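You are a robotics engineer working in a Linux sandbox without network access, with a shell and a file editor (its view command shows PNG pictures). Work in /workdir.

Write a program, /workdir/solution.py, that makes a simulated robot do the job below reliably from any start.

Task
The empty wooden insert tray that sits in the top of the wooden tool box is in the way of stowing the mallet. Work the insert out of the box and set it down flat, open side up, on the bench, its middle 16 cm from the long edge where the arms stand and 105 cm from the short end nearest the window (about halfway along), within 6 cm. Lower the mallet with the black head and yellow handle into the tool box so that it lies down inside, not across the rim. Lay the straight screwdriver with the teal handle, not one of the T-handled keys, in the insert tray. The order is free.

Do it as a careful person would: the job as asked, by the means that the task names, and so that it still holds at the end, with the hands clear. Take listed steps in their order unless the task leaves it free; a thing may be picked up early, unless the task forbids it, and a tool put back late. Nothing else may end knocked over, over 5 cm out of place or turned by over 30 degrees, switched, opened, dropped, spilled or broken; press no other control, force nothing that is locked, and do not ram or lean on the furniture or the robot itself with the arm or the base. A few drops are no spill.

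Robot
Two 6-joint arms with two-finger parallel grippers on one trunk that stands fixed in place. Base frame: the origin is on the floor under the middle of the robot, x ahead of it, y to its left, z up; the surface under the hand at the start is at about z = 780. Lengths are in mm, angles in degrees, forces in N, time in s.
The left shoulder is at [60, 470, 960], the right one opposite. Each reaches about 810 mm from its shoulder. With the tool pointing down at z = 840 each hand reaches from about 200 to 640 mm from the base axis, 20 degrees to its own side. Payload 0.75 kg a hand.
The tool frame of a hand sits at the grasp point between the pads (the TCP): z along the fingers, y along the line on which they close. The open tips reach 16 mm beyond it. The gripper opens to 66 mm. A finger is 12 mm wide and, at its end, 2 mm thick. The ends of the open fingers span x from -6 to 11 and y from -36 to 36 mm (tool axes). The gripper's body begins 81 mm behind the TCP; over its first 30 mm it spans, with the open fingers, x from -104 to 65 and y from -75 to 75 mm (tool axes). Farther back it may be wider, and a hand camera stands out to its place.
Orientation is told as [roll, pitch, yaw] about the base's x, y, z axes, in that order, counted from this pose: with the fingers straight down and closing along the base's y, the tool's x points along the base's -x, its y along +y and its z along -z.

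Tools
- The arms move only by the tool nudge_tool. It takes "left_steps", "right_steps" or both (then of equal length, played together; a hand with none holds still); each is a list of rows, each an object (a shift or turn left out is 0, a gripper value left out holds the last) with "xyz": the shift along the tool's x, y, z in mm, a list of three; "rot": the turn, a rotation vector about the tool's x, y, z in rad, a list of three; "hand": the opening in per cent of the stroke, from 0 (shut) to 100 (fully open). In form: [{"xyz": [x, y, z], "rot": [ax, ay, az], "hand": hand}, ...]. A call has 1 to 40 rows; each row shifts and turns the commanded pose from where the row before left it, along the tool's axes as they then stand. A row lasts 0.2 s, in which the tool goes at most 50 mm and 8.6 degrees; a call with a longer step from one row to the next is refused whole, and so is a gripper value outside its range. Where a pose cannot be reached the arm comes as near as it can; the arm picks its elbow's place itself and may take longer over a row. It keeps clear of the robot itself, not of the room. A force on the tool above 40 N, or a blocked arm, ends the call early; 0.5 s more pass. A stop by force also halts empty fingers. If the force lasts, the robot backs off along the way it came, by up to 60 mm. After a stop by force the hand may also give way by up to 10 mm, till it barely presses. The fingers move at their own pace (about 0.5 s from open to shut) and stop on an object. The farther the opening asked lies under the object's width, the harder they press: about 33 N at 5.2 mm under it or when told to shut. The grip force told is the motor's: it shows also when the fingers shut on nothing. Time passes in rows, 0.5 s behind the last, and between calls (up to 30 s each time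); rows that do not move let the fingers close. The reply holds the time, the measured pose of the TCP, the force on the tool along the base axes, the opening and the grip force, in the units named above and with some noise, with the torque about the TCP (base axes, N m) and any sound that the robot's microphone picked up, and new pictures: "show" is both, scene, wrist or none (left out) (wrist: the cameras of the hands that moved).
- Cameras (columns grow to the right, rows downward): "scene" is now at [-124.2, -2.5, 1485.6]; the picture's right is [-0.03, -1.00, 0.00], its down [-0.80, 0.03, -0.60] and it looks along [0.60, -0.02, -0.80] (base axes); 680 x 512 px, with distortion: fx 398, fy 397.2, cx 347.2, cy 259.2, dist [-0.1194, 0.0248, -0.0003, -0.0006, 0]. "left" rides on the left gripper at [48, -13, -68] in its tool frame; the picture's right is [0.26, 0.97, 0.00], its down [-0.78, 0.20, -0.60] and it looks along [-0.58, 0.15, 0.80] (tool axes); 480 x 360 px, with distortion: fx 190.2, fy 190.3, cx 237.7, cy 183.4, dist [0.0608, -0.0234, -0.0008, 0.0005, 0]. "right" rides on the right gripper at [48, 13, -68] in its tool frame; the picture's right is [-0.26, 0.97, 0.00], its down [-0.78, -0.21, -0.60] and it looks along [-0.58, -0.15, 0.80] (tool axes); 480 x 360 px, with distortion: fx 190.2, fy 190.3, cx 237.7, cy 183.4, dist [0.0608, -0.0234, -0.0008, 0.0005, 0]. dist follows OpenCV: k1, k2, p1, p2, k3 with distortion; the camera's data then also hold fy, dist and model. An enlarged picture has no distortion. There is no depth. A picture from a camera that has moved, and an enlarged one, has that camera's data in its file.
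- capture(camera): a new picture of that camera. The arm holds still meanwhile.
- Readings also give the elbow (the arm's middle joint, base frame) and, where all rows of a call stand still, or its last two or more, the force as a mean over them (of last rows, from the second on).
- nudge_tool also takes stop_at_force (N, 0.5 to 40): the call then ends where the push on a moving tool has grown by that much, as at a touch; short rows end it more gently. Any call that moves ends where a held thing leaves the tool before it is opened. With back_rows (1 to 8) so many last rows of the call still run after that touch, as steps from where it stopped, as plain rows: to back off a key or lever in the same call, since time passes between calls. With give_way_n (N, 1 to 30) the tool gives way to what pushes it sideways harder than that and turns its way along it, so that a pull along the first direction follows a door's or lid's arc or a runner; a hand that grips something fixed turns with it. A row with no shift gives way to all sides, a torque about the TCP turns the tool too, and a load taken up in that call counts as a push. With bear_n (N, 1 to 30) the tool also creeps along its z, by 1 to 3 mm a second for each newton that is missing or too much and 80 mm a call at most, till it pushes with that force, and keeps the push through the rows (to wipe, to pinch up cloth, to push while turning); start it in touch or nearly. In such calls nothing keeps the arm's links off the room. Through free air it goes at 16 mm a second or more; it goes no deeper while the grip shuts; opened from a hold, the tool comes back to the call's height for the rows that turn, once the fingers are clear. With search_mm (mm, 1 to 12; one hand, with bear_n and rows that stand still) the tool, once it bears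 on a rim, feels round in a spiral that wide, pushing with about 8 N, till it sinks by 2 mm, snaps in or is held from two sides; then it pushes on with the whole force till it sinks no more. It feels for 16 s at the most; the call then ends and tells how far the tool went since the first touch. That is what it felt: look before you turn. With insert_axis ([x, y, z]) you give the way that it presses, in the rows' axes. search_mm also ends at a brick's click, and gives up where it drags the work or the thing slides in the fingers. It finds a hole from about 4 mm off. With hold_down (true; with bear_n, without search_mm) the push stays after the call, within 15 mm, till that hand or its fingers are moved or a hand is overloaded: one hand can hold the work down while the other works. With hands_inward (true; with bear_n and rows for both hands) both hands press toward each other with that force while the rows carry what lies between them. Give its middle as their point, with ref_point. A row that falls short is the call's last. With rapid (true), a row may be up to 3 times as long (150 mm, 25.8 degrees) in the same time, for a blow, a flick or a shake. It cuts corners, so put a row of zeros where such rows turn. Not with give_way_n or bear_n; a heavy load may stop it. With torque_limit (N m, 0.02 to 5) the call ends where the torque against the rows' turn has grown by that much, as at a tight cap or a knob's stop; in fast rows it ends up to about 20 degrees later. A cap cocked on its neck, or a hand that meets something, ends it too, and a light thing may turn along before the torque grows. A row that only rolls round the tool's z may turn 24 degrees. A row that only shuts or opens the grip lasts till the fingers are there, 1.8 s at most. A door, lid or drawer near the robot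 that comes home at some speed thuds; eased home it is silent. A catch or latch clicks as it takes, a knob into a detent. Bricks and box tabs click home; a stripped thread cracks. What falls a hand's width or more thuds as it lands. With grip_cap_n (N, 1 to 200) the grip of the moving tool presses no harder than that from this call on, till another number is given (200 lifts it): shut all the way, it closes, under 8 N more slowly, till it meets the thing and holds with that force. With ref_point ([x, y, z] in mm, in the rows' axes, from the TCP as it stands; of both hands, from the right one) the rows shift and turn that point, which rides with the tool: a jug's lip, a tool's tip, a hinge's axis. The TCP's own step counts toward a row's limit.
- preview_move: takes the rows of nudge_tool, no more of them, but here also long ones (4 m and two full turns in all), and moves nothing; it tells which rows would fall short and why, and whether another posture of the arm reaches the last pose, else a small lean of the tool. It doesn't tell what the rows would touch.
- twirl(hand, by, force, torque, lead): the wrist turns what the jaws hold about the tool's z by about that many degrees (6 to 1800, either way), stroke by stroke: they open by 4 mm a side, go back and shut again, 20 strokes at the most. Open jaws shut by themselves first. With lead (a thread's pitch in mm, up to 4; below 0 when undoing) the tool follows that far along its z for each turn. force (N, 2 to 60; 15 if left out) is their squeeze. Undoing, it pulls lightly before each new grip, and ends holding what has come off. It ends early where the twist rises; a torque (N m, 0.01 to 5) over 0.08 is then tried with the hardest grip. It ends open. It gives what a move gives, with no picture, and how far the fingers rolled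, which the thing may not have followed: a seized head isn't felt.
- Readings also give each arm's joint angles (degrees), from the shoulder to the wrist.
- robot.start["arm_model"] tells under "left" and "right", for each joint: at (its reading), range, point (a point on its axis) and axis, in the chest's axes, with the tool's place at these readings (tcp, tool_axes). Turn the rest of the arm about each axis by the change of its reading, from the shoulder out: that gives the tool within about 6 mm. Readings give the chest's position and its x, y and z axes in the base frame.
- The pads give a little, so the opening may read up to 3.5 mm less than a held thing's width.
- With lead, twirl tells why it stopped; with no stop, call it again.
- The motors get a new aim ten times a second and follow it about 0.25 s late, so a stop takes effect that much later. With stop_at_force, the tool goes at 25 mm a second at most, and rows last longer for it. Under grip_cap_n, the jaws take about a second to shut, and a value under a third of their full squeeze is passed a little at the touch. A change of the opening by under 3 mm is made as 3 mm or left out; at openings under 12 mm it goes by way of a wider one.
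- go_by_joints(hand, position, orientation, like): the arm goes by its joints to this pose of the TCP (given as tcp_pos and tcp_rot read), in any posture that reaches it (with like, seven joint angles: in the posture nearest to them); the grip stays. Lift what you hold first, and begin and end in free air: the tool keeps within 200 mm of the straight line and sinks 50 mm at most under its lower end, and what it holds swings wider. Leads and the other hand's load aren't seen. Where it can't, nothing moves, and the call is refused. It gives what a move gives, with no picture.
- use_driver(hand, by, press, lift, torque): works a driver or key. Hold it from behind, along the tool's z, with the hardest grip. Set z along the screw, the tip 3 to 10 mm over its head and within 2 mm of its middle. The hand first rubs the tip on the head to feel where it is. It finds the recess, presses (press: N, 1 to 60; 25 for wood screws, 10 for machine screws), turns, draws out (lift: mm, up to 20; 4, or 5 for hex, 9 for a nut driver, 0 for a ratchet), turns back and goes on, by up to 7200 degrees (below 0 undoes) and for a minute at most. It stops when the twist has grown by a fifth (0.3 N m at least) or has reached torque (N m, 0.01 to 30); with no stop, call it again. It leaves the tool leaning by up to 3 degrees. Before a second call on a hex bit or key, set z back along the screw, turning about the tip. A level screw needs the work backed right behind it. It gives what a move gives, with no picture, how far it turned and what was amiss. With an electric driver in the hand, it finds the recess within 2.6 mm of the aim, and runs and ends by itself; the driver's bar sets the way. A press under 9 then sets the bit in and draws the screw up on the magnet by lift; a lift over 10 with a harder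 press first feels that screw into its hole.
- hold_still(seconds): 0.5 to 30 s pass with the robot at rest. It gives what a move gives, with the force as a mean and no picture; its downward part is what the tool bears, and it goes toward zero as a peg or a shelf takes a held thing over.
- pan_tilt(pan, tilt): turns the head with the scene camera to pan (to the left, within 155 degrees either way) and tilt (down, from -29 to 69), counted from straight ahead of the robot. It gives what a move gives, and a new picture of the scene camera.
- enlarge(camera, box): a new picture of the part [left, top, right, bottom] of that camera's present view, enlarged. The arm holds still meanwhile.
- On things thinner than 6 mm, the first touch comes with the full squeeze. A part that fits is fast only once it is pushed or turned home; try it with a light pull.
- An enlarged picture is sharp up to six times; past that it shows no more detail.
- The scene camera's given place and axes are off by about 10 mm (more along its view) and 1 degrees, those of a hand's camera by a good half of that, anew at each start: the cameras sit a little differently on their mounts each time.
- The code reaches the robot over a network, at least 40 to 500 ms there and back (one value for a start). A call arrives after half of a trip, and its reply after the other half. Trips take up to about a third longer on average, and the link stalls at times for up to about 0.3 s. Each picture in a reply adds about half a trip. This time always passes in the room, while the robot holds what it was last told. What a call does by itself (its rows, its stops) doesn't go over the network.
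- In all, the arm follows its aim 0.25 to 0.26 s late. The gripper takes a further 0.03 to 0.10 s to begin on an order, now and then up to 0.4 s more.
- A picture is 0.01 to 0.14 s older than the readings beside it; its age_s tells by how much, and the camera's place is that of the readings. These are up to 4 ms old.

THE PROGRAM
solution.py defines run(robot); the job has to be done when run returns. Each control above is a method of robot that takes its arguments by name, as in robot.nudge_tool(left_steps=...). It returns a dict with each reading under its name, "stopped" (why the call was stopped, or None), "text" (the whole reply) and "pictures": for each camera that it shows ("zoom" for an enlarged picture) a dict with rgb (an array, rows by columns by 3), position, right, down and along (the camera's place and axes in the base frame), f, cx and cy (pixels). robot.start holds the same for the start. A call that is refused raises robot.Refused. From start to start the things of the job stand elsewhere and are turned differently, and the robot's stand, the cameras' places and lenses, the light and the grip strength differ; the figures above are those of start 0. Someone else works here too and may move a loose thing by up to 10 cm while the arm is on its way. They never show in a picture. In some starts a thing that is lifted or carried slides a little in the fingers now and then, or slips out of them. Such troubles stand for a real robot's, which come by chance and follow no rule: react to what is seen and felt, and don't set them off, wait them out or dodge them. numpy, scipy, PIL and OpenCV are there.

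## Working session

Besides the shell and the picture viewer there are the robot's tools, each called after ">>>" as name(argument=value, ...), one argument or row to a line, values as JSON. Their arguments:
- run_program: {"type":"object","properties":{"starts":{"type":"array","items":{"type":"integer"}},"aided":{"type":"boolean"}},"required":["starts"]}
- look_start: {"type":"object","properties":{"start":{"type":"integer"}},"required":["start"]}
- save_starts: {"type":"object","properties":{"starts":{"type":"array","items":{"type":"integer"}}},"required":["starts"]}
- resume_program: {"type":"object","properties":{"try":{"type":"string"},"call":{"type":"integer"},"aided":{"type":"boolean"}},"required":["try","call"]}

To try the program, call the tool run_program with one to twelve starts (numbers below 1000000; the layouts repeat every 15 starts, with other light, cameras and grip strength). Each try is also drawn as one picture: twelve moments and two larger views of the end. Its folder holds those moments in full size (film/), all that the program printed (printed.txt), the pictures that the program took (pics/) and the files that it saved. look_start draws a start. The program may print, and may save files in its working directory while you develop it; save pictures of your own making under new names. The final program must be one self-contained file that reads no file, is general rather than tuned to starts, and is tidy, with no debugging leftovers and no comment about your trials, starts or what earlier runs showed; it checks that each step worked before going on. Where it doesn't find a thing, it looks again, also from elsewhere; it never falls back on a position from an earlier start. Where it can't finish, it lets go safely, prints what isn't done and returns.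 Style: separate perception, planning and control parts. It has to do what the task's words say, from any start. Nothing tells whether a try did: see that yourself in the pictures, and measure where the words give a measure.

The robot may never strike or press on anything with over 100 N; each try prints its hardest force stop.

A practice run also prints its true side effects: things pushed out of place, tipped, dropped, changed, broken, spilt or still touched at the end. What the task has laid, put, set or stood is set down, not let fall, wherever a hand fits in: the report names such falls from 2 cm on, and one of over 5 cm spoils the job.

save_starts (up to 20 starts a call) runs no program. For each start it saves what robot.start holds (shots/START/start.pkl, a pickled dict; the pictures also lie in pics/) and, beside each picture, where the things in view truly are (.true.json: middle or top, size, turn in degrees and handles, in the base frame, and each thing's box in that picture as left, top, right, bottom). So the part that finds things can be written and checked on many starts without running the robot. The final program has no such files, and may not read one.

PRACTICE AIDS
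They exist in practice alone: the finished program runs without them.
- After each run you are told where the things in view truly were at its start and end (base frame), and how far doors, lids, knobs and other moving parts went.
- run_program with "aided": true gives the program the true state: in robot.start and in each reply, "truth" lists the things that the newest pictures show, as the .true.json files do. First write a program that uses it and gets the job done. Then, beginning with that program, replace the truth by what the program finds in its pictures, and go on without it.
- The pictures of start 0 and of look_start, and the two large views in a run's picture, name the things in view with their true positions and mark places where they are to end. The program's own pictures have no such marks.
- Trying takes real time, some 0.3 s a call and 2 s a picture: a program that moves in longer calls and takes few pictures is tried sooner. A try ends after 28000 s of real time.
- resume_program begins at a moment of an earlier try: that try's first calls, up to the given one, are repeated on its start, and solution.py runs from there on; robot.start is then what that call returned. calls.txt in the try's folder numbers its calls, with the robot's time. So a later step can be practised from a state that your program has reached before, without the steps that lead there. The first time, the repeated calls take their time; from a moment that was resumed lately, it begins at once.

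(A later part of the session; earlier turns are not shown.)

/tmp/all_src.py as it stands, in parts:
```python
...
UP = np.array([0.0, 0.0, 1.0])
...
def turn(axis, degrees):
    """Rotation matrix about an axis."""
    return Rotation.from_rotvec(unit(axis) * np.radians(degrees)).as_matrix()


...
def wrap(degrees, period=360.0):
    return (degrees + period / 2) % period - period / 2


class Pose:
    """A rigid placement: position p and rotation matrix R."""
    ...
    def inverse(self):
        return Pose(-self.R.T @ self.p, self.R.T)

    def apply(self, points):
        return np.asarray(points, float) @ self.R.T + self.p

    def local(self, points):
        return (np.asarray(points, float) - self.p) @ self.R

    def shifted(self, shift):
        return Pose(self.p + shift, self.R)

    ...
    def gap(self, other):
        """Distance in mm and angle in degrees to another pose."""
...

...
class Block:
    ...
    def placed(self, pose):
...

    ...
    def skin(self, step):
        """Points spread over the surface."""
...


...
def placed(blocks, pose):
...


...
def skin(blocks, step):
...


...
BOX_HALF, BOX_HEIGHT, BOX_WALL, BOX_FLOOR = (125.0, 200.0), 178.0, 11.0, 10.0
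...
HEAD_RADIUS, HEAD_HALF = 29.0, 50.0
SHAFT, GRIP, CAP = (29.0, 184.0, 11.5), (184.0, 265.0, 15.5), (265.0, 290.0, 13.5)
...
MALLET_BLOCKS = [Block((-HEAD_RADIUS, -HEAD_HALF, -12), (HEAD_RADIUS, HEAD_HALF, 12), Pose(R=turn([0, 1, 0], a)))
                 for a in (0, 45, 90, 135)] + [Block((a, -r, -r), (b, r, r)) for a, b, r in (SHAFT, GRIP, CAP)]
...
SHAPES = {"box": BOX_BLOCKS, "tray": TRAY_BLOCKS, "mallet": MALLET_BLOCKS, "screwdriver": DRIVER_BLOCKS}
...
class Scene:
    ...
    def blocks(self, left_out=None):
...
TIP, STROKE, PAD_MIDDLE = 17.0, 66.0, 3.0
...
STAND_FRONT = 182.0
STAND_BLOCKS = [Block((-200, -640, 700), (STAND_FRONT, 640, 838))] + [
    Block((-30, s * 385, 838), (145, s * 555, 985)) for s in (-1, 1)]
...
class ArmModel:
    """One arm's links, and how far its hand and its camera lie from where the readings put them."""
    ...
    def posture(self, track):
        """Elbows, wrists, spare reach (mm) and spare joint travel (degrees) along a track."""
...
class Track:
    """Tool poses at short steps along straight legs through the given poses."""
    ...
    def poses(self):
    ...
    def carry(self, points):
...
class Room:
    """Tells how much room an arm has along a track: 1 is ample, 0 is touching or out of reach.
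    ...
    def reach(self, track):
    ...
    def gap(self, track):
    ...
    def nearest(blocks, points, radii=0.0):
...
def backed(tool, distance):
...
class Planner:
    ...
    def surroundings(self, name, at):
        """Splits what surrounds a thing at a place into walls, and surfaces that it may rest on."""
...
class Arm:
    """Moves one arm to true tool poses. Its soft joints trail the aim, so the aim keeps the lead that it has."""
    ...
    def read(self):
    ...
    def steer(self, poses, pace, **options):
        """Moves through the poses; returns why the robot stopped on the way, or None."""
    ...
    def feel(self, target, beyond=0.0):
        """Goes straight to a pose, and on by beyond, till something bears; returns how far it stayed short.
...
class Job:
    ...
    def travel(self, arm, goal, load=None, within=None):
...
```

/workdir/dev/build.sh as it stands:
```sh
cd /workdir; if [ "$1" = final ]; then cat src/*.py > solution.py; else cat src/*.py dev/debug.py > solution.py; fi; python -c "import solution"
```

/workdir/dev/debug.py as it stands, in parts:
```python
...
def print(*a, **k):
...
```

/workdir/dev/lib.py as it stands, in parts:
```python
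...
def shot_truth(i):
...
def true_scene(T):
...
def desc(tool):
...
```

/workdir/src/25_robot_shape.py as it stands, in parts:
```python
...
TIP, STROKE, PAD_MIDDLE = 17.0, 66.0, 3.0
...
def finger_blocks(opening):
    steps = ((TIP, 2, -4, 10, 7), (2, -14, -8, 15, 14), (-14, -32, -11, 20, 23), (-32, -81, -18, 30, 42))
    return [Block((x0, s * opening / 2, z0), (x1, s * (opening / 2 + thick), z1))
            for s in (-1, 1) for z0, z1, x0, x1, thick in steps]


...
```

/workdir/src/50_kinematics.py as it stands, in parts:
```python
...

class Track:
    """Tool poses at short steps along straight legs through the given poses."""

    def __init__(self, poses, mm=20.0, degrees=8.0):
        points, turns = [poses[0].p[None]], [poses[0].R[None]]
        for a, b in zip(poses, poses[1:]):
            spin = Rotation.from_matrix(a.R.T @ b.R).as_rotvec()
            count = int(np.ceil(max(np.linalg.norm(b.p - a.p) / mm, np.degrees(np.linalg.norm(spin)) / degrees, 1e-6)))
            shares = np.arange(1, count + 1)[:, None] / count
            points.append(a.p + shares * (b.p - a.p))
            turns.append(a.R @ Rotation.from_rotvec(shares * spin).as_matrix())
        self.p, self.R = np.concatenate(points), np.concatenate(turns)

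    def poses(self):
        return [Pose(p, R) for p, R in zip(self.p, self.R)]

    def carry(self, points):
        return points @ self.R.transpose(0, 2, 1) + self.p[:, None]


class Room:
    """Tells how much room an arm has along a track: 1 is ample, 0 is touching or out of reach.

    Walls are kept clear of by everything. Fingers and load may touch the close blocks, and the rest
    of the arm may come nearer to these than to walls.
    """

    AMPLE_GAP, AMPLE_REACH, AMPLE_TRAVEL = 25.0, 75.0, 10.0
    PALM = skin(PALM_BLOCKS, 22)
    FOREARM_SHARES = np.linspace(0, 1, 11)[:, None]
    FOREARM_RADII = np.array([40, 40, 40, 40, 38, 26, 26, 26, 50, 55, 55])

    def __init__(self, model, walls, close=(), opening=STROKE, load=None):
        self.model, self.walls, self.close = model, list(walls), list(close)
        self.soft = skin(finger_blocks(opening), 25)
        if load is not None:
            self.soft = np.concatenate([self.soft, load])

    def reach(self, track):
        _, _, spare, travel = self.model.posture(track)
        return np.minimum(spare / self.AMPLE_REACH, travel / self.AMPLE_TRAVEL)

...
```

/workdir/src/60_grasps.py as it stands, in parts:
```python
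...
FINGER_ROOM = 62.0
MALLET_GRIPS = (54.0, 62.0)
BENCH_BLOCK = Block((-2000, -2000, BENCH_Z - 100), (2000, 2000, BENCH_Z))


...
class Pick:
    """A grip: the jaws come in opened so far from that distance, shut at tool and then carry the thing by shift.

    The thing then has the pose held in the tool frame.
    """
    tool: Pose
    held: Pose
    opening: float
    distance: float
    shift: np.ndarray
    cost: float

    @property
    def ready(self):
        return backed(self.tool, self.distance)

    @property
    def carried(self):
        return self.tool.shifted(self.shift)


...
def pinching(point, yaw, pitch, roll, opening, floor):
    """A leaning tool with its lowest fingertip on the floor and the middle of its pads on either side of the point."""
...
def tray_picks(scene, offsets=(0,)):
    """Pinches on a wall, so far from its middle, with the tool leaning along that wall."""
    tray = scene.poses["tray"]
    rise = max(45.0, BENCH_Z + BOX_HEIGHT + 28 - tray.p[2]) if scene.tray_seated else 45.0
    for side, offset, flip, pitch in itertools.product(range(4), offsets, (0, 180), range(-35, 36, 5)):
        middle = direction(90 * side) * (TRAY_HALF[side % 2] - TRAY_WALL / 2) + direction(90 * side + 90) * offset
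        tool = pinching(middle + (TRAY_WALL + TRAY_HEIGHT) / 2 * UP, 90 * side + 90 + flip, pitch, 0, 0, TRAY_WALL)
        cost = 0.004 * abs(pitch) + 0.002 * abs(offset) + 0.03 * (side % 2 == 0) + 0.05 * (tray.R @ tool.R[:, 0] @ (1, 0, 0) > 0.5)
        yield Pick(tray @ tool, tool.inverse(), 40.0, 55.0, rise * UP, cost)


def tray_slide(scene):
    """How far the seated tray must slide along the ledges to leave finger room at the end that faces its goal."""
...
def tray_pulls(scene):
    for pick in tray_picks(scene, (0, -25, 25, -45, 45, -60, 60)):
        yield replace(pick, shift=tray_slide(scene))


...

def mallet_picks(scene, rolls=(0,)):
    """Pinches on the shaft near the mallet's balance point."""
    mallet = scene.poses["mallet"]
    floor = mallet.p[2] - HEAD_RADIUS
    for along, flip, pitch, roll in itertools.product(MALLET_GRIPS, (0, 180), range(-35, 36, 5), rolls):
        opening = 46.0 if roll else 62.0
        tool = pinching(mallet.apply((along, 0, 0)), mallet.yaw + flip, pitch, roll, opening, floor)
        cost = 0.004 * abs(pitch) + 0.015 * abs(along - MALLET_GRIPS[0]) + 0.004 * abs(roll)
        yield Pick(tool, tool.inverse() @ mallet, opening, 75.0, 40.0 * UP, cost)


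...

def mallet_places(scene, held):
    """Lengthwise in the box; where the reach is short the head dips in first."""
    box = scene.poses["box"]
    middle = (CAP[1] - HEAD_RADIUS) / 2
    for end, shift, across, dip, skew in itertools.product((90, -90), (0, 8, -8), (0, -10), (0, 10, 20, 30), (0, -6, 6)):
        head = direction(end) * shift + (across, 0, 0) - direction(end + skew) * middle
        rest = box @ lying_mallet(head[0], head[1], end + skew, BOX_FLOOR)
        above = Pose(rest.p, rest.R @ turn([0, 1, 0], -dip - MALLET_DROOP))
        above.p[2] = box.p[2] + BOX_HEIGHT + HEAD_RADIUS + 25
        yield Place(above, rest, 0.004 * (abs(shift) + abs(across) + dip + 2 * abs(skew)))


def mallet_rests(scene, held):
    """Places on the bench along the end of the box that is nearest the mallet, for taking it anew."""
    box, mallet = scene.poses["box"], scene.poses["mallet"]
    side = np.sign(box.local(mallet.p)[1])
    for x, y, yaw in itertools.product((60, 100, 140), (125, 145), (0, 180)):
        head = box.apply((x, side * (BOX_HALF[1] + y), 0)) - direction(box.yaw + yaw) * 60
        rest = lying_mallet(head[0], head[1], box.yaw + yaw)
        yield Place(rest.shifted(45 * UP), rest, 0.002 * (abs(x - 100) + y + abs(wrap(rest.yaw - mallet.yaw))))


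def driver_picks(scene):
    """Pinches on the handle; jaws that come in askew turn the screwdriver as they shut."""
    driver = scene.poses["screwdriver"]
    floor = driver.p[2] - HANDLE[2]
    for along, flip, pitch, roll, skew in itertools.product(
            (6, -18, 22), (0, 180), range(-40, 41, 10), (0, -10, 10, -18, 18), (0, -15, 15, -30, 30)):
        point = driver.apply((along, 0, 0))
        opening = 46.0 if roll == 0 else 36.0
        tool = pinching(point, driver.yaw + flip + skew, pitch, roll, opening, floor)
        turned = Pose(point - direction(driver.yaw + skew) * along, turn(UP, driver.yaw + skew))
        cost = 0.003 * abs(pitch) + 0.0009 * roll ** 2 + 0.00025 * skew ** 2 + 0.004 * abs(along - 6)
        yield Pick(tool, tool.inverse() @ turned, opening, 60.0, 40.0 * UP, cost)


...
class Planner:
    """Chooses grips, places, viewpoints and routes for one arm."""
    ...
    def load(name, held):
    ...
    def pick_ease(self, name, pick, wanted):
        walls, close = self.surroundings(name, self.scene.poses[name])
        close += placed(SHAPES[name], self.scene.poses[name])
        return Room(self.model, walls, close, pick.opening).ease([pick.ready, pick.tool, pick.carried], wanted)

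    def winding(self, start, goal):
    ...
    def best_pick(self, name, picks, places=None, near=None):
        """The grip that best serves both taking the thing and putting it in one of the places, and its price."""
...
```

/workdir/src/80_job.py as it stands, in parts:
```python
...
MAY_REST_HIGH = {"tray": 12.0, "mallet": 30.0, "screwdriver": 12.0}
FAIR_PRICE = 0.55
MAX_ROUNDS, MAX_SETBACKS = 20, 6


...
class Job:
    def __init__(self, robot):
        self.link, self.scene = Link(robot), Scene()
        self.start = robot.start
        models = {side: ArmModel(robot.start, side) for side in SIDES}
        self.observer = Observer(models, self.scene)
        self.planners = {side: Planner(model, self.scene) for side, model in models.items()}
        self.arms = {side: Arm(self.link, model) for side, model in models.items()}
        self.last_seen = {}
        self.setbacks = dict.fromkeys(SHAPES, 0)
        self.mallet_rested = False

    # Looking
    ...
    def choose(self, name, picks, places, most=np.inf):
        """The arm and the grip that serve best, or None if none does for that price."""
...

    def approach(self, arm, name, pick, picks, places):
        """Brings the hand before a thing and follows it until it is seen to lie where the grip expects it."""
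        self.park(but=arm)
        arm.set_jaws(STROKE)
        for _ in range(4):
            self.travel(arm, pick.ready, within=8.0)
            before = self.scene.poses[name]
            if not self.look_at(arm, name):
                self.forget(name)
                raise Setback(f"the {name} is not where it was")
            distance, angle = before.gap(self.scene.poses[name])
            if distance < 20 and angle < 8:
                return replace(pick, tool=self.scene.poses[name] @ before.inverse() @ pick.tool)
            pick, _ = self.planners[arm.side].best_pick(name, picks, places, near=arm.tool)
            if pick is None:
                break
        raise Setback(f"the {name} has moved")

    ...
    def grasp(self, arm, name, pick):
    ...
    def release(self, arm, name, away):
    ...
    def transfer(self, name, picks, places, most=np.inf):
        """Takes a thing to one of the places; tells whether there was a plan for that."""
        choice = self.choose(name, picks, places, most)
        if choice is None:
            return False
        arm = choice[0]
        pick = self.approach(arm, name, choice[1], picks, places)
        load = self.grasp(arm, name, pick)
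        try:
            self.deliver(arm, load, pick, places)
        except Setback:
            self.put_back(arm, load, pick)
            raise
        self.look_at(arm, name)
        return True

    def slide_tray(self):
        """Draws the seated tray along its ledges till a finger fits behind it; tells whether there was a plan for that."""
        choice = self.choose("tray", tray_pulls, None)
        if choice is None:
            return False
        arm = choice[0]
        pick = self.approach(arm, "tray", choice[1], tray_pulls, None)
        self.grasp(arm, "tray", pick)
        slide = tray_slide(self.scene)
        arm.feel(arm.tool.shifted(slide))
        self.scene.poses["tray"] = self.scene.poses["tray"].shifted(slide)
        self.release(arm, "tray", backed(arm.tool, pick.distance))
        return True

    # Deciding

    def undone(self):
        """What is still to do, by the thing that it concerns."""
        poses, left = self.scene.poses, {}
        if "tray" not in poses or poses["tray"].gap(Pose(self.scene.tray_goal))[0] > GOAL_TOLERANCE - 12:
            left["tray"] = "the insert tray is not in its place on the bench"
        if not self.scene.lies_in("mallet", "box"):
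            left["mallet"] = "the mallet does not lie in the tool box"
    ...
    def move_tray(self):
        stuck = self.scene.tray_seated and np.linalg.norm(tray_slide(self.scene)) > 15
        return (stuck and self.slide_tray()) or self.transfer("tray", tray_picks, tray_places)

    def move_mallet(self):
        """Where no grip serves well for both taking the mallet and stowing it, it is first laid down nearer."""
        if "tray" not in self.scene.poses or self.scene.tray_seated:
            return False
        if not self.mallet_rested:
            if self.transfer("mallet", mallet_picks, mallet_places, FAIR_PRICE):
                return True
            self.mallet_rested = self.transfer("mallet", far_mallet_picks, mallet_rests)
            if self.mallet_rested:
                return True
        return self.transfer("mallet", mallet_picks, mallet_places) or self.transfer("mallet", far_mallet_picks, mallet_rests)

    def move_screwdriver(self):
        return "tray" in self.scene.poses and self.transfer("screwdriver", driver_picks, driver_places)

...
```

```bash
cd /workdir && python - <<'E'
import re
p='src/60_grasps.py';s=open(p).read()
s=s.replace('''    """A grip: the jaws come in opened so far from that distance, shut at tool and then carry the thing by shift.
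''','''    """A grip: the jaws come in opened so far from that distance, shut at tool and then give the thing that motion.
''')
s=s.replace("    shift: np.ndarray\n    cost","    motion: Pose\n    cost")
s=s.replace("        return self.tool.shifted(self.shift)","        return self.motion @ self.tool")
s=s.replace("40.0, 55.0, rise * UP, cost)","40.0, 55.0, Pose(rise * UP), cost)")
s=s.replace("yield replace(pick, shift=tray_slide(scene))","yield replace(pick, motion=Pose(tray_slide(scene)))")
s=s.replace("opening, 60.0, 40.0 * UP, cost)","opening, 60.0, Pose(40.0 * UP), cost)")
a=s.index("def mallet_picks");b=s.index("def mallet_places")
s=s[:a]+'''def mallet_picks(scene):
    """Pinches on the shaft near the mallet's balance point."""
    mallet = scene.poses["mallet"]
    for along, flip, pitch in itertools.product(MALLET_GRIPS, (0, 180), range(-35, 36, 5)):
        tool = pinching(mallet.apply((along, 0, 0)), mallet.yaw + flip, pitch, 0, 62.0, mallet.p[2] - HEAD_RADIUS)
        cost = 0.004 * abs(pitch) + 0.015 * abs(along - MALLET_GRIPS[0])
        yield Pick(tool, tool.inverse() @ mallet, 62.0, 75.0, Pose(40.0 * UP), cost)


def mallet_slide(scene):
    """The straight motion on the bench that brings the mallet nearest to lying handy, along the end of the box."""
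    box, mallet = scene.poses["box"], scene.poses["mallet"]
    grip = mallet.apply((MALLET_GRIPS[0], 0, 0))
    handy = box.apply((HANDY_SPOT[0], np.sign(box.local(grip)[1]) * (BOX_HALF[1] + HANDY_SPOT[1]), 0))
    handy[0] = max(handy[0], STAND_FRONT + 40 + (grip - mallet.apply((CAP[1], 0, 0)))[0])
    full = np.r_[(handy - grip)[:2], wrap(box.yaw - mallet.yaw, 180)]
    start, walls = Pose(grip), STAND_BLOCKS + scene.blocks("mallet")
    points = start.local(mallet.apply(skin(MALLET_BLOCKS, 25)))
    for shares in sorted(itertools.product(np.linspace(0, 1, 6), repeat=3), key=lambda shares: np.linalg.norm((1 - np.array(shares)) * full)):
        x, y, spin = shares * full
        end = Pose(grip + (x, y, 0), turn(UP, spin))
        gaps = Room.nearest(walls, Track([start, end]).carry(points))
        if gaps.min() > min(gaps[0] - 4, 25):
            return end @ start.inverse()


def mallet_pulls(scene):
    """Pinches for drawing the mallet over the bench. As it is not lifted, they may lean far and lie anywhere on the handle."""
    mallet, slide = scene.poses["mallet"], mallet_slide(scene)
    leans = [(pitch, roll) for pitch in range(-50, 51, 10) for roll in range(-50, 51, 10) if np.hypot(pitch, roll) < 59]
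    for along, flip, skew, (pitch, roll) in itertools.product((54, 75, 140, 220), (0, 180), (0, -15, 15), leans):
        opening = 44.0 if along < GRIP[0] else 52.0
        tool = pinching(mallet.apply((along, 0, 0)), mallet.yaw + flip + skew, pitch, roll, opening, mallet.p[2] - HEAD_RADIUS)
        cost = 0.002 * abs(pitch) + 0.00008 * roll ** 2 + 0.01 * abs(skew) + 0.002 * (along - 54)
        yield Pick(tool, tool.inverse() @ mallet, opening, 65.0, slide, cost)


'''+s[b:]
a=s.index("def mallet_rests");b=s.index("def driver_picks")
s=s[:a]+s[b:]
s=s.replace("MALLET_GRIPS = (54.0, 62.0)\n","MALLET_GRIPS = (54.0, 62.0)\nHANDY_SPOT = (80.0, 125.0)  # for the mallet's grip: ahead of the box's middle, and off its end\n")
s=s.replace('''        close += placed(SHAPES[name], self.scene.poses[name])
        return Room(self.model, walls, close, pick.opening).ease([pick.ready, pick.tool, pick.carried], wanted)
''','''        thing = placed(SHAPES[name], self.scene.poses[name])
        ease = Room(self.model, walls, close + thing, pick.opening).ease([pick.ready, pick.tool], wanted)
        if ease <= wanted:
            return ease
        return min(ease, Room(self.model, walls, close, pick.opening).ease([pick.tool, pick.carried, pick.motion @ pick.ready], wanted))
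''')
open(p,'w').write(s)
E
cat > dev/t38.py <<'E'
from lib import *
import time
def sp(M,*poses): return [int(M.posture(Track([p]))[2][0]) for p in poses]
for i in (map(int,sys.argv[1:]) if len(sys.argv)>1 else range(15)):
    st=pickle.load(open(f'shots/{i}/start.pkl','rb'));s=true_scene(shot_truth(i));s.poses['tray']=Pose(s.tray_goal)
    M=ArmModel(st,'right');P=Planner(M,s)
    for k in range(3):
        t0=time.time();m=s.poses['mallet'];pick,price=P.best_pick('mallet',mallet_picks,mallet_places)
        after=mallet_slide(s)@m
        print(i,m.p[:2],round(m.yaw),f'direct {price:.2f}',pick and (round(P.pick_ease('mallet',pick,-9),2),sp(M,pick.ready,pick.tool,pick.carried)),'slide',(after.p-m.p)[:2],round(after.yaw),round(time.time()-t0),end=' ')
        if pick and price<.5 and min(sp(M,pick.tool,pick.carried))>90: print();break
        t0=time.time();pull,price=P.best_pick('mallet',mallet_pulls)
        print(f'pull {price:.2f}',pull and (desc(pull.tool),pull.held.inverse().p,sp(M,pull.ready,pull.tool)),round(time.time()-t0))
        if not pull: break
        s.poses['mallet']=after
E
(python dev/t38.py 8 1 2 3 4 5 10 > /tmp/a.txt &  python dev/t38.py 0 6 7 9 11 12 13 14 > /tmp/b.txt; wait; cat /tmp/a.txt /tmp/b.txt)
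```

```text
8 [ 576.5 -138.9] 7 direct inf None slide [  -0.4 -156.1] 0 0 pull 1.02 ('[ 632.7 -133.4  807.4] xyaw 167 tilt 31 to -117', array([56.5, -1.4,  1.3]), [47, 26]) 2
8 [ 576.1 -295. ] 0 direct 0.48 (np.float64(0.62), [60, 52, 47]) slide [-160.    0.] 0 6 pull 0.07 ('[ 630.1 -295.   797. ] xyaw -0 tilt 20 to 180', array([54.6, -0. , -9.2]), [86, 73]) 1
8 [ 416.1 -295. ] 0 direct 0.11 (1.0, [161, 169, 163]) slide [0. 0.] 0 2 
1 [ 611.  -358.9] 40 direct 0.64 (np.float64(0.42), [42, 35, 31]) slide [-195.    13.9] 0 6 pull 0.61 ('[ 655.7 -322.3  802. ] xyaw -138 tilt 14 to 175', array([58. , -0.7, -3.9]), [42, 36]) 2
1 [ 416.1 -345. ] 0 direct 0.04 (1.0, [200, 203, 197]) slide [0. 0.] 0 1 
2 [ 728.4 -305.6] 178 direct 1.62 (np.float64(0.39), [48, 32, 29]) slide [-204.5   10.6] 180 2 pull 0.15 ('[ 655.5 -304.7  808. ] xyaw 168 tilt 36 to -128', array([72.9,  1.7,  2.8]), [97, 76]) 1
2 [ 523.9 -295. ] 180 direct 0.11 (1.0, [125, 145, 139]) slide [-0.  0.] 180 2 
3 [ 430.7 -307.8] 3 direct 0.55 (np.float64(0.45), [131, 145, 139]) slide [-64.6 -37.2] 0 1 pull 0.01 ('[ 487.5 -303.9  800.7] xyaw -177 tilt 10 to -87', array([57.3,  1. , -5.3]), [145, 154]) 1
3 [ 366.1 -345. ] 0 direct 0.00 (1.0, [203, 219, 212]) slide [0. 0.] 0 1 
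4 [ 547.4 -283.9] -12 direct 0.53 (np.float64(0.88), [81, 76, 71]) slide [-81.3 -11.1] 0 4 pull 0.03 ('[ 604.  -295.2  802. ] xyaw 166 tilt 14 to -147', array([58. ,  0.7, -3.9]), [85, 79]) 1
4 [ 466.1 -295. ] 0 direct 0.40 (1.0, [138, 139, 134]) slide [0. 0.] 0 2 
5 [ 702.6 -414.1] 168 direct 0.21 (np.float64(0.95), [89, 75, 70]) slide [-196.2   65.1] -180 0 pull 0.04 ('[ 650. -403.  797.] xyaw -12 tilt 20 to 168', array([54.3,  0. , -9.2]), [87, 75]) 1
5 [ 506.5 -349. ] -180 direct 0.00 (1.0, [179, 195, 188]) slide [5.2 0. ] -180 1 
10 [ 457.9 -290.7] -18 direct 0.69 (np.float64(0.41), [92, 110, 104]) slide [-41.8 -54.3] 0 1 pull 0.03 ('[ 511.5 -307.1  801. ] xyaw 164 tilt 14 to -63', array([56.4,  0.9, -5.1]), [101, 114]) 1
10 [ 416.1 -345. ] 0 direct 0.04 (1.0, [200, 203, 197]) slide [-0.  0.] 0 1 
0 [ 602.6 -320.4] -160 direct 0.20 (1.0, [171, 157, 152]) slide [-105.2  -24.6] -180 3 
6 [ 642.1 -308.2] -165 direct 0.49 (1.0, [131, 116, 112]) slide [-118.1  -36.8] -180 2 
7 [ 439.7 -316.8] 3 direct 0.39 (np.float64(0.74), [191, 187, 181]) slide [ 26.4 -28.2] 0 1 
9 [ 489.5 -342.7] 10 direct 0.04 (1.0, [132, 132, 126]) slide [-73.4  -2.3] 0 0 
11 [ 476.8 -360.1] 4 direct 0.40 (1.0, [148, 149, 143]) slide [-10.7  65.1] 0 2 
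12 [ 549.6 -346.4] -2 direct 0.15 (np.float64(0.89), [77, 76, 71]) slide [-209.9  -26. ] -2 2 pull 0.02 ('[ 602.  -348.3  797.3] xyaw -2 tilt 10 to 178', array([53.,  0., -9.]), [83, 82]) 1
12 [ 339.7 -372.5] -2 direct 0.00 (1.0, [235, 249, 245]) slide [0. 0.] -2 1 
13 [ 720.6 -391.6] 166 direct 0.47 (np.float64(0.83), [86, 66, 62]) slide [-216.    46.6] 180 1 pull 0.11 ('[ 670.4 -380.1  808. ] xyaw 156 tilt 36 to -140', array([51.5,  1.1,  1.7]), [107, 83]) 1
13 [ 504.6 -345. ] 180 direct 0.00 (1.0, [180, 195, 189]) slide [7. 0.] 180 1 
14 [ 682.3 -323.8] 177 direct 0.19 (1.0, [95, 81, 77]) slide [-171.   -21.2] -180 0 pull 0.04 ('[ 634.2 -321.3  799.1] xyaw 177 tilt 20 to 177', array([48.6, -0. , -7.4]), [89, 76]) 1
14 [ 511.3 -345. ] -180 direct 0.00 (1.0, [174, 189, 183]) slide [0.3 0. ] -180 1 
```

```bash
cd /workdir && cat > dev/t36.py <<'E'
from lib import *
for i in (8,1):
  st=pickle.load(open(f'shots/{i}/start.pkl','rb'));s=true_scene(shot_truth(i));s.poses['tray']=Pose(s.tray_goal)
  M=ArmModel(st,'right');P=Planner(M,s)
  m=s.poses['mallet'];out=[]
  walls,close=P.surroundings('mallet',m);mal=placed(SHAPES['mallet'],m);slide=mallet_slide(s)
  for along,flip,pitch,roll,skew in itertools.product((54,75),(0,180),range(-50,51,10),range(-50,51,10),(0,-15,15,30,-30)):
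    if np.hypot(pitch,roll)>59: continue
    tool=pinching(m.apply((along,0,0)),m.yaw+flip+skew,pitch,roll,44,780);R=Room(M,walls,close+mal,44)
    t=Track([backed(tool,65),tool],40);el,wr,spare,travel=M.posture(t)
    if spare.min()<25 or travel.min()<2: continue
    g=R.gap(t).min();palm=t.carry(R.PALM);fore=wr[:,None]+R.FOREARM_SHARES*(el-wr)[:,None]
    R2=Room(M,walls,close,44);t2=Track([tool,slide@tool,slide@backed(tool,65)])
    out.append((min(1,R.reach(t).min())*min(1,g/25),along,flip,pitch,roll,skew,spare.min(),travel.min(),R.nearest(walls,palm).min(),R.nearest(walls,fore,R.FOREARM_RADII).min(),R.nearest(mal,palm).min(),R.nearest(close,palm).min(),R2.gap(t2).min(),M.posture(t2)[2].min(),M.posture(t2)[3].min(),tool.local(m.apply((along,0,0)))[2]))
  print('ease along flip pitch roll skew spare travel palm-wall fore-wall palm-mallet palm-bench gap2 spare2 travel2 depth')
  for a in (0,15,30):
    for o in sorted([o for o in out if abs(o[5])==a],reverse=True)[:4]: print(round(o[0],2),np.round(o[1:]).astype(int).tolist())
E
python dev/t36.py
```

```text
ease along flip pitch roll skew spare travel palm-wall fore-wall palm-mallet palm-bench gap2 spare2 travel2 depth
0.17 [54, 0, -10, -50, 0, 26, 3, 13, 100, 19, 19, 13, 26, 3, 5]
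0.16 [75, 0, -20, -50, 0, 39, 9, 8, 96, 7, 14, 8, 39, 9, 7]
0.11 [54, 180, 20, 20, 0, 27, 11, 8, 26, 4, 56, 26, 27, 11, -2]
-0.01 [54, 180, 20, 40, 0, 47, 14, 26, 70, 0, 33, 29, 47, 14, 3]
0.38 [54, 0, -30, -50, 15, 54, 12, 15, 100, 15, 7, 13, 54, 12, 5]
0.24 [75, 0, -30, -50, 15, 34, 7, 17, 100, 9, 7, 13, 34, 7, 7]
0.24 [54, 0, -30, -40, 15, 55, 14, 8, 80, 12, 22, 8, 55, 14, 3]
0.22 [54, 180, 10, 30, -15, 26, 11, 21, 46, 8, 55, 33, 26, 11, 1]
0.48 [54, 0, -40, -30, 30, 57, 15, 16, 75, 8, 9, 18, 57, 15, 0]
0.42 [54, 0, -40, -40, 30, 52, 12, 27, 96, 11, 8, 15, 52, 12, 3]
0.37 [54, 0, -30, -30, 30, 28, 9, 32, 79, 16, 31, 32, 28, 9, 1]
0.26 [75, 0, -40, -40, 30, 32, 7, 30, 100, 9, 8, 15, 32, 7, 4]
ease along flip pitch roll skew spare travel palm-wall fore-wall palm-mallet palm-bench gap2 spare2 travel2 depth
1 [54, 0, -20, 20, 0, 86, 11, 37, 72, 17, 56, -5, 86, -61, -2]
1 [54, 0, -30, 0, 0, 81, 23, 100, 100, 14, 37, 49, 81, -77, -10]
0.95 [54, 0, -20, 10, 0, 71, 23, 64, 100, 22, 59, 22, 71, -54, -5]
0.89 [54, 0, -30, 10, 0, 97, 17, 72, 100, 11, 36, 23, 97, -80, -6]
1 [54, 0, -20, 20, 15, 90, 21, 62, 95, 14, 56, 9, 90, -51, -2]
1 [54, 0, -30, 10, 15, 88, 23, 100, 100, 14, 36, 44, 88, -68, -6]
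1 [54, 0, -30, -10, -15, 85, 24, 100, 100, 14, 36, 45, 85, -102, -6]
0.91 [54, 0, -20, 30, 15, 111, 12, 49, 71, 11, 46, -5, 111, -60, 1]
1 [54, 0, 0, 30, 30, 77, 23, 29, 47, 16, 59, -5, 77, -30, 0]
1 [54, 0, -10, 30, 30, 97, 19, 59, 72, 14, 54, -5, 97, -39, 1]
1 [54, 0, -20, 20, 30, 86, 24, 100, 100, 17, 56, 32, 86, -36, -2]
1 [54, 0, -30, 20, 30, 98, 20, 100, 100, 15, 34, 49, 98, -77, -2]
```

```bash
cd /workdir && cat > dev/t39.py <<'E'
from lib import *
from scipy.optimize import minimize
i=8
st=pickle.load(open(f'shots/{i}/start.pkl','rb'));s=true_scene(shot_truth(i));s.poses['tray']=Pose(s.tray_goal)
M=ArmModel(st,'right');P=Planner(M,s)
m=s.poses['mallet']
walls,close=P.surroundings('mallet',m);mal=placed(SHAPES['mallet'],m);slide=mallet_slide(s)
def ev(along,flip,pitch,roll,skew,op=42,dist=50):
    tool=pinching(m.apply((along,0,0)),m.yaw+flip+skew,pitch,roll,op,780);R=Room(M,walls,close+mal,op)
    t=Track([backed(tool,dist),tool],30);el,wr,spare,travel=M.posture(t)
    palm=t.carry(R.PALM);fore=wr[:,None]+R.FOREARM_SHARES*(el-wr)[:,None]
    return min(1,R.reach(t).min())*min(1,R.gap(t).min()/25),[along,flip,pitch,roll,skew,spare.min(),travel.min(),R.nearest(walls,palm).min(),R.nearest(walls,fore,R.FOREARM_RADII).min(),R.nearest(mal,palm).min(),R.nearest(close,palm).min(),tool.local(m.apply((along,0,0)))[2]]
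print('ease along flip pitch roll skew spare travel palm-wall fore-wall palm-mallet palm-bench depth')
for flip,x0 in ((0,(54,-30,-40)),(180,(60,20,40))):
  for skew in (-30,-15,0,15,25,35,45):
    best=max((minimize(lambda x:-ev(x[0],flip,x[1],x[2],skew)[0]+0.05*max(0,48-x[0]),np.array(x0)+d,method='Nelder-Mead',options=dict(maxfev=150,initial_simplex=np.array(x0)+d+np.vstack([np.zeros(3),8*np.eye(3)]))) for d in ((0,0,0),(0,10,10),(10,-10,0))),key=lambda r:-r.fun)
    e,o=ev(best.x[0],flip,*best.x[1:],skew);print(round(e,2),np.round(o).astype(int).tolist())
E
python dev/t39.py; python - <<'E'
import cv2,numpy as np
im=cv2.imread('/workdir/shots/8/pics/000_scene.png')[0:140,520:680]
im2=cv2.imread('/workdir/shots/5/pics/000_scene.png')[20:230,170:480]
a=cv2.resize(np.clip(im*2.0,0,255).astype(np.uint8),None,fx=4.5,fy=4.5,interpolation=cv2.INTER_CUBIC);b=cv2.resize(np.clip(im2*2.0,0,255).astype(np.uint8),None,fx=3,fy=3,interpolation=cv2.INTER_CUBIC)
cv2.imwrite('/tmp/m.png',np.hstack([a,b]))
E
```

```text
ease along flip pitch roll skew spare travel palm-wall fore-wall palm-mallet palm-bench depth
3.98 [70, 0, -29, -48, -30, 95, -71, -5, 2, -7, 10, 5]
3.8 [72, 0, -39, -39, -15, 88, -57, -5, 0, -8, 10, 3]
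3.87 [80, 0, -48, -28, 0, 79, -40, -5, -2, -12, -7, -1]
0.49 [48, 0, -26, -49, 15, 45, 11, 20, 100, 18, 10, 3]
0.65 [48, 0, -35, -43, 25, 52, 12, 23, 96, 13, 12, 2]
0.58 [48, 0, -38, -34, 35, 44, 11, 25, 89, 13, 12, 0]
57.74 [919, 0, 134, 399, 45, -1083, -32, 100, 100, 100, -50, -51]
10.54 [75, 180, 29, 47, -30, 87, -120, -5, 3, -11, 15, 5]
12.31 [67, 180, 40, 41, -15, 94, -132, -5, 5, -12, 14, 3]
72.45 [25, 180, -113, 271, 0, -1460, -40, 100, 100, 100, -47, 1327]
14.35 [228, 180, 59, -175, 15, -77, -36, 100, 40, -3, -50, 37]
17.06 [59, 180, 38, 153, 25, -12, -43, 38, 64, 26, -50, 35]
108.81 [57, 180, -89, 188, 35, -2041, -50, 100, -39, 100, -50, 1737]
18.26 [48, 180, 28, 200, 45, -26, -46, 32, 24, 44, -50, 37]
```

View /tmp/m.png

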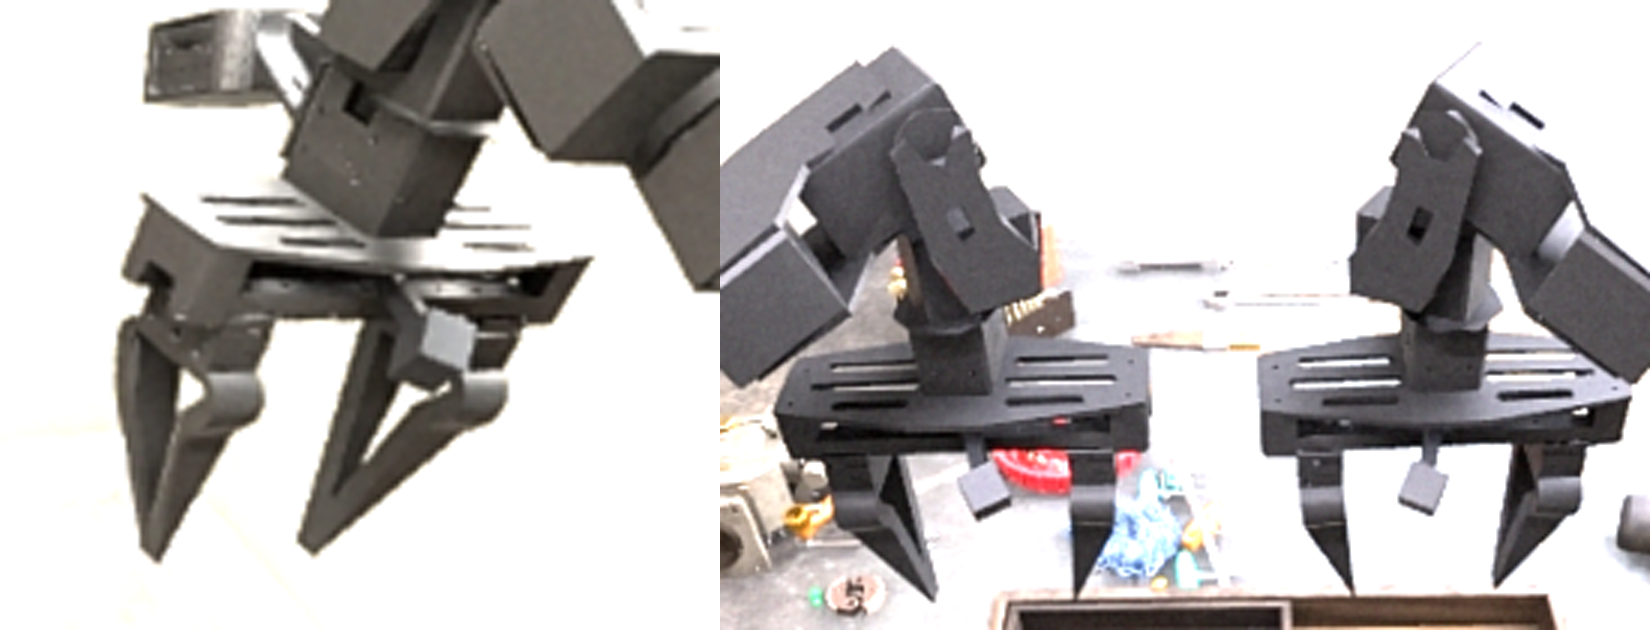

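```bash
cd /workdir && python - <<'E'
p='src/60_grasps.py';s=open(p).read()
s=s.replace("shut at tool and then give the thing that motion.","shut at tool and then carry the thing by shift.")
s=s.replace("    motion: Pose\n    cost","    shift: np.ndarray\n    cost")
s=s.replace("        return self.motion @ self.tool","        return self.tool.shifted(self.shift)")
s=s.replace("Pose(rise * UP)","rise * UP").replace("motion=Pose(tray_slide(scene))","shift=tray_slide(scene)").replace("Pose(40.0 * UP)","40.0 * UP")
s=s.replace("pick.motion @ pick.ready","pick.ready.shifted(pick.shift)")
a=s.index("def mallet_picks");b=s.index("def mallet_places")
s=s[:a]+'''def mallet_pinches(scene, alongs, skews, leans, opening, shift):
    """Pinches on the mallet's handle that keep the fingers off its head."""
    mallet, fingers = scene.poses["mallet"], skin(finger_blocks(opening), 8)
    for along, flip, skew, (pitch, roll) in itertools.product(alongs, (0, 180), skews, leans):
        tool = pinching(mallet.apply((along, 0, 0)), mallet.yaw + flip + skew, pitch, roll, opening, mallet.p[2] - HEAD_RADIUS)
        x, y, z = mallet.local(tool.apply(fingers)).T
        gap = np.maximum(np.hypot(x, z) - HEAD_RADIUS, np.abs(y) - HEAD_HALF).min()
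        if gap > 2:
            cost = 0.003 * abs(pitch) + 0.00008 * roll ** 2 + 0.008 * abs(skew) + 0.03 * max(0.0, 7 - gap)
            yield along, Pick(tool, tool.inverse() @ mallet, opening, 70.0, shift, cost)


def mallet_picks(scene):
    """Grips near the mallet's balance point that fit into the box."""
    leans = [(pitch, 0) for pitch in range(-35, 36, 5)]
    for along, pick in mallet_pinches(scene, (BALANCE, BALANCE + 4, BALANCE + 9), (0,), leans, 62.0, 40.0 * UP):
        yield replace(pick, cost=pick.cost + 0.015 * (along - BALANCE))


def mallet_slide(scene):
    """The shift that brings the mallet nearest to lying handy, keeping it clear and within a lane along the box's end."""
    box, mallet = scene.poses["box"], scene.poses["mallet"]
    grip, points = mallet.apply((BALANCE, 0, 0)), mallet.apply(skin(MALLET_BLOCKS, 25))
    side = np.sign(box.local(grip)[1])
    full = (box.apply((HANDY_AHEAD, side * (BOX_HALF[1] + LANE / 2), 0)) - grip) * [1, 1, 0]
    full[0] = min(0.0, max(full[0], STAND_FRONT + 40 - points[:, 0].min()))
    shifts = [full * (x, y, 0) for x, y in itertools.product(np.linspace(0, 1, 9), repeat=2)]
    for shift in sorted(shifts, key=lambda shift: np.linalg.norm(full - shift)):
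        way = points + np.linspace(0, 1, 20)[:, None, None] * shift
        gaps, out = Room.nearest(scene.blocks("mallet"), way), (side * box.local(way)[..., 1]).max(axis=1)
        if gaps.min() > min(gaps[0] - 4, 25) and out[-1] <= max(out[0] + 4, BOX_HALF[1] + LANE):
            return shift
    return np.zeros(3)


def mallet_pulls(scene):
    """Grips for drawing the mallet over the bench. As it is not lifted, they may lean far and lie anywhere on the handle."""
    leans = [(pitch, roll) for pitch, roll in itertools.product(range(-48, 49, 8), repeat=2) if np.hypot(pitch, roll) < 58]
    for along, pick in mallet_pinches(scene, (BALANCE, 64, 80, 150, 220), (0, -12, 12, -25, 25), leans, 44.0, mallet_slide(scene)):
        yield replace(pick, cost=pick.cost + 0.002 * (along - BALANCE))


'''+s[b:]
s=s.replace("MALLET_GRIPS = (54.0, 62.0)\nHANDY_SPOT = (80.0, 125.0)  # for the mallet's grip: ahead of the box's middle, and off its end\n","BALANCE = 54.0  # along the mallet's handle\nLANE, HANDY_AHEAD = 250.0, 80.0  # the mallet lies handy in a lane along the box's end, a little beyond the box's middle\n")
open(p,'w').write(s)
p='src/25_robot_shape.py';s=open(p).read()
s=s.replace("steps = ((TIP, 2, -4, 10, 7), (2, -14, -8, 15, 14), (-14, -32, -11, 20, 23), (-32, -81, -18, 30, 42))","steps = ((TIP, 2, -4, 10, 7), (2, -14, -8, 15, 14), (-14, -30, -11, 18, 23), (-30, -44, -13, 23, 31), (-44, -81, -18, 30, 42))")
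open(p,'w').write(s)
E
sed -i 's/after=mallet_slide(s)@m/after=m.shifted(mallet_slide(s))/' dev/t38.py
(python dev/t38.py 8 1 2 3 4 5 10 > /tmp/a.txt &  python dev/t38.py 0 6 7 9 11 12 13 14 > /tmp/b.txt; wait; cat /tmp/a.txt /tmp/b.txt | sed 's/np.float64//;s/array//')
```

```text
8 [ 576.5 -138.9] 7 direct inf None slide [   0.  -162.7] 7 0 pull 1.01 ('[ 636.9 -133.1  805.8] xyaw 14 tilt 44 to -108', ([60.7, -1.6, -0.1]), [59, 33]) 3
8 [ 576.5 -301.6] 7 direct 0.69 ((0.56), [58, 49, 45]) slide [-160.    0.] 7 7 pull 0.18 ('[ 640.6 -293.7  796.8] xyaw 7 tilt 24 to -173', ([65.1, -0. , -8.9]), [98, 77]) 4
8 [ 416.5 -301.6] 7 direct 0.11 (1.0, [163, 170, 164]) slide [-0.  0.] 7 2 
1 [ 611.  -358.9] 40 direct 0.83 ((0.36), [39, 32, 27]) slide [-182.3  -20.8] 40 7 pull 0.33 ('[ 660.5 -317.4  796.8] xyaw 40 tilt 24 to -140', ([65.1, -0. , -8.9]), [74, 57]) 4
1 [ 428.7 -379.7] 40 direct 0.05 (1.0, [179, 187, 180]) slide [0. 0.] 40 1 
2 [ 728.4 -305.6] 178 direct 1.60 ((0.39), [47, 32, 29]) slide [-204.5    8.7] 178 2 pull 0.20 ('[ 648.9 -302.8  796.8] xyaw -2 tilt 24 to 178', ([80.1, -0. , -8.1]), [88, 69]) 3
2 [ 523.9 -296.9] 178 direct 0.11 (1.0, [127, 145, 139]) slide [0. 0.] 178 2 
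3 [ 430.7 -307.8] 3 direct 0.55 ((0.45), [132, 145, 139]) slide [-64.5 -40. ] 3 1 pull 0.04 ('[ 487.5 -303.9  802.7] xyaw -177 tilt 16 to -87', ([57.2,  1. , -3.3]), [150, 159]) 3
3 [ 366.1 -347.8] 3 direct 0.00 (1.0, [204, 219, 212]) slide [0. 0.] 3 1 
4 [ 547.4 -283.9] -12 direct 0.62 ((0.82), [78, 73, 68]) slide [-80.1   0.1] -12 6 pull 0.03 ('[ 598.1 -293.8  800.3] xyaw -13 tilt 11 to -147', ([52.1,  0.8, -6. ]), [78, 75]) 3
4 [ 467.3 -283.8] -12 direct 0.49 (1.0, [131, 133, 128]) slide [0. 0.] -12 3 
5 [ 702.6 -414.1] 168 direct 0.19 ((0.95), [88, 75, 70]) slide [-193.9   53.9] 168 0 pull 0.07 ('[ 656.2 -404.2  799.2] xyaw 168 tilt 24 to 168', ([48. , -0. , -7.3]), [99, 81]) 3
5 [ 508.8 -360.2] 168 direct 0.00 (1.0, [177, 191, 185]) slide [0. 0.] 168 1 
10 [ 457.9 -290.7] -18 direct 0.67 ((0.42), [94, 110, 104]) slide [-39.2 -37.7] -18 2 pull 0.04 ('[ 512.3 -307.3  802.7] xyaw 162 tilt 16 to -108', ([57.2,  1. , -3.3]), [152, 154]) 4
10 [ 418.7 -328.3] -18 direct 0.05 (1.0, [177, 185, 179]) slide [0. 0.] -18 1 
0 [ 602.6 -320.4] -160 direct 0.18 (1.0, [170, 157, 152]) slide [-103.2   -6.2] -160 3 
6 [ 642.1 -308.2] -165 direct 0.47 (1.0, [130, 116, 112]) slide [-120.   -22.8] -165 3 
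7 [ 439.7 -316.8] 3 direct 0.42 ((0.71), [148, 155, 149]) slide [  0. -31.] 3 1 
9 [ 489.5 -342.7] 10 direct 0.05 (1.0, [110, 115, 110]) slide [-72.6 -11.7] 10 0 
11 [ 476.8 -360.1] 4 direct 0.45 (1.0, [149, 149, 143]) slide [-10.6  61.3] 4 2 
12 [ 549.6 -346.4] -2 direct 0.19 ((0.9), [77, 76, 71]) slide [-209.9  -26. ] -2 3 pull 0.03 ('[ 601.7 -348.3  797.3] xyaw -2 tilt 8 to 178', ([52.7, -0. , -9. ]), [74, 75]) 3
12 [ 339.7 -372.5] -2 direct 0.00 (1.0, [237, 249, 245]) slide [0. 0.] -2 1 
13 [ 720.6 -391.6] 166 direct 0.44 ((0.83), [85, 66, 62]) slide [-213.7   33.5] 166 1 pull 0.11 ('[ 641.5 -371.2  800.2] xyaw -16 tilt 18 to -168', ([82. , -0.6, -4.5]), [87, 75]) 4
13 [ 507. -358.] 166 direct 0.00 (1.0, [178, 191, 185]) slide [0. 0.] 166 1 
14 [ 682.3 -323.8] 177 direct 0.17 (1.0, [95, 81, 77]) slide [-169.7  -24. ] 177 0 pull 0.05 ('[ 627.1 -320.1  800.2] xyaw -5 tilt 18 to -157', ([55.7, -0.8, -5.9]), [89, 78]) 3
14 [ 512.6 -347.8] 177 direct 0.00 (1.0, [174, 188, 181]) slide [0. 0.] 177 1 
```

```bash
cd /workdir && python - <<'E'
p='src/50_kinematics.py';s=open(p).read()
s=s.replace("    AMPLE_GAP, AMPLE_REACH, AMPLE_TRAVEL = 25.0, 75.0, 10.0\n","    AMPLE_GAP, AMPLE_TRAVEL = 25.0, 10.0\n")
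s=s.replace('''opening=STROKE, load=None):
        self.model, self.walls, self.close = model, list(walls), list(close)''','''opening=STROKE, load=None, ample_reach=AMPLE_REACH):
        self.model, self.walls, self.close, self.ample_reach = model, list(walls), list(close), ample_reach''')
s=s.replace("spare / self.AMPLE_REACH","spare / self.ample_reach")
s=s.replace('''class Track:''','''AMPLE_REACH, LIFTING_REACH = 75.0, 125.0  # reach to spare, in general and for lifting the mallet


class Track:''')
open(p,'w').write(s)
p='src/60_grasps.py';s=open(p).read()
s=s.replace('''        return min(ease, Room(self.model, walls, close, pick.opening).ease([pick.tool, pick.carried, pick.ready.shifted(pick.shift)], wanted))
''','''        lifts = pick.shift[2] > 0
        room = Room(self.model, walls, close, pick.opening, ample_reach=LIFTING_REACH if lifts and name == "mallet" else AMPLE_REACH)
        return min(ease, room.ease([pick.tool, pick.carried] + ([] if lifts else [backed(pick.carried, pick.distance)]), wanted))
''')
open(p,'w').write(s)
p='src/80_job.py';s=open(p).read()
s=s.replace("        self.mallet_rested = False\n","        self.mallet_slides = 0\n")
s=s.replace("MAX_ROUNDS, MAX_SETBACKS = 20, 6","MAX_ROUNDS, MAX_SETBACKS, MAX_SLIDES = 24, 6, 4")
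s=s.replace("def approach(self, arm, name, pick, picks, places):","def approach(self, arm, name, pick, picks, places, most=np.inf):")
s=s.replace('''            pick, _ = self.planners[arm.side].best_pick(name, picks, places, near=arm.tool)
            if pick is None:
                break''','''            pick, price = self.planners[arm.side].best_pick(name, picks, places, near=arm.tool)
            if price >= most:
                break''')
s=s.replace("pick = self.approach(arm, name, choice[1], picks, places)\n        load","pick = self.approach(arm, name, choice[1], picks, places, most + 0.15)\n        load")
a=s.index("    def slide_tray");b=s.index("    # Deciding")
s=s[:a]+'''    def slide(self, name, pulls, shift_for):
        """Draws a thing over what it rests on; tells whether there was a plan for that."""
        choice = self.choose(name, pulls, None)
        if choice is None:
            return False
        arm = choice[0]
        pick = self.approach(arm, name, choice[1], pulls, None)
        self.grasp(arm, name, pick)
        start = arm.tool
        if name == "mallet":
            arm.steer([start.shifted(EASED_LIFT * UP)], Arm.FEELING)
        arm.feel(start.shifted(shift_for(self.scene) + 2 * UP))
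        self.scene.poses[name] = self.scene.poses[name].shifted((arm.tool.p - start.p) * [1, 1, 0])
        self.release(arm, name, backed(arm.tool, pick.distance))
        return True

'''+s[b:]
s=s.replace('''        return (stuck and self.slide_tray()) or''','''        return (stuck and self.slide("tray", tray_pulls, tray_slide)) or''')
a=s.index("    def move_mallet");b=s.index("    def move_screwdriver")
s=s[:a]+'''    def move_mallet(self):
        """Where no grip serves well for both lifting the mallet and stowing it, it is first drawn nearer."""
        if "tray" not in self.scene.poses or self.scene.tray_seated:
            return False
        if self.mallet_slides < MAX_SLIDES and np.linalg.norm(mallet_slide(self.scene)) > 25:
            if self.transfer("mallet", mallet_picks, mallet_places, FAIR_PRICE):
                return True
            if self.slide("mallet", mallet_pulls, mallet_slide):
                self.mallet_slides += 1
                return True
        return self.transfer("mallet", mallet_picks, mallet_places)

'''+s[b:]
s=s.replace("FAIR_PRICE = 0.55\n","FAIR_PRICE = 0.55\nEASED_LIFT = 4.0\n")
open(p,'w').write(s)
E
sh dev/build.sh
```

```text
(no output)
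```

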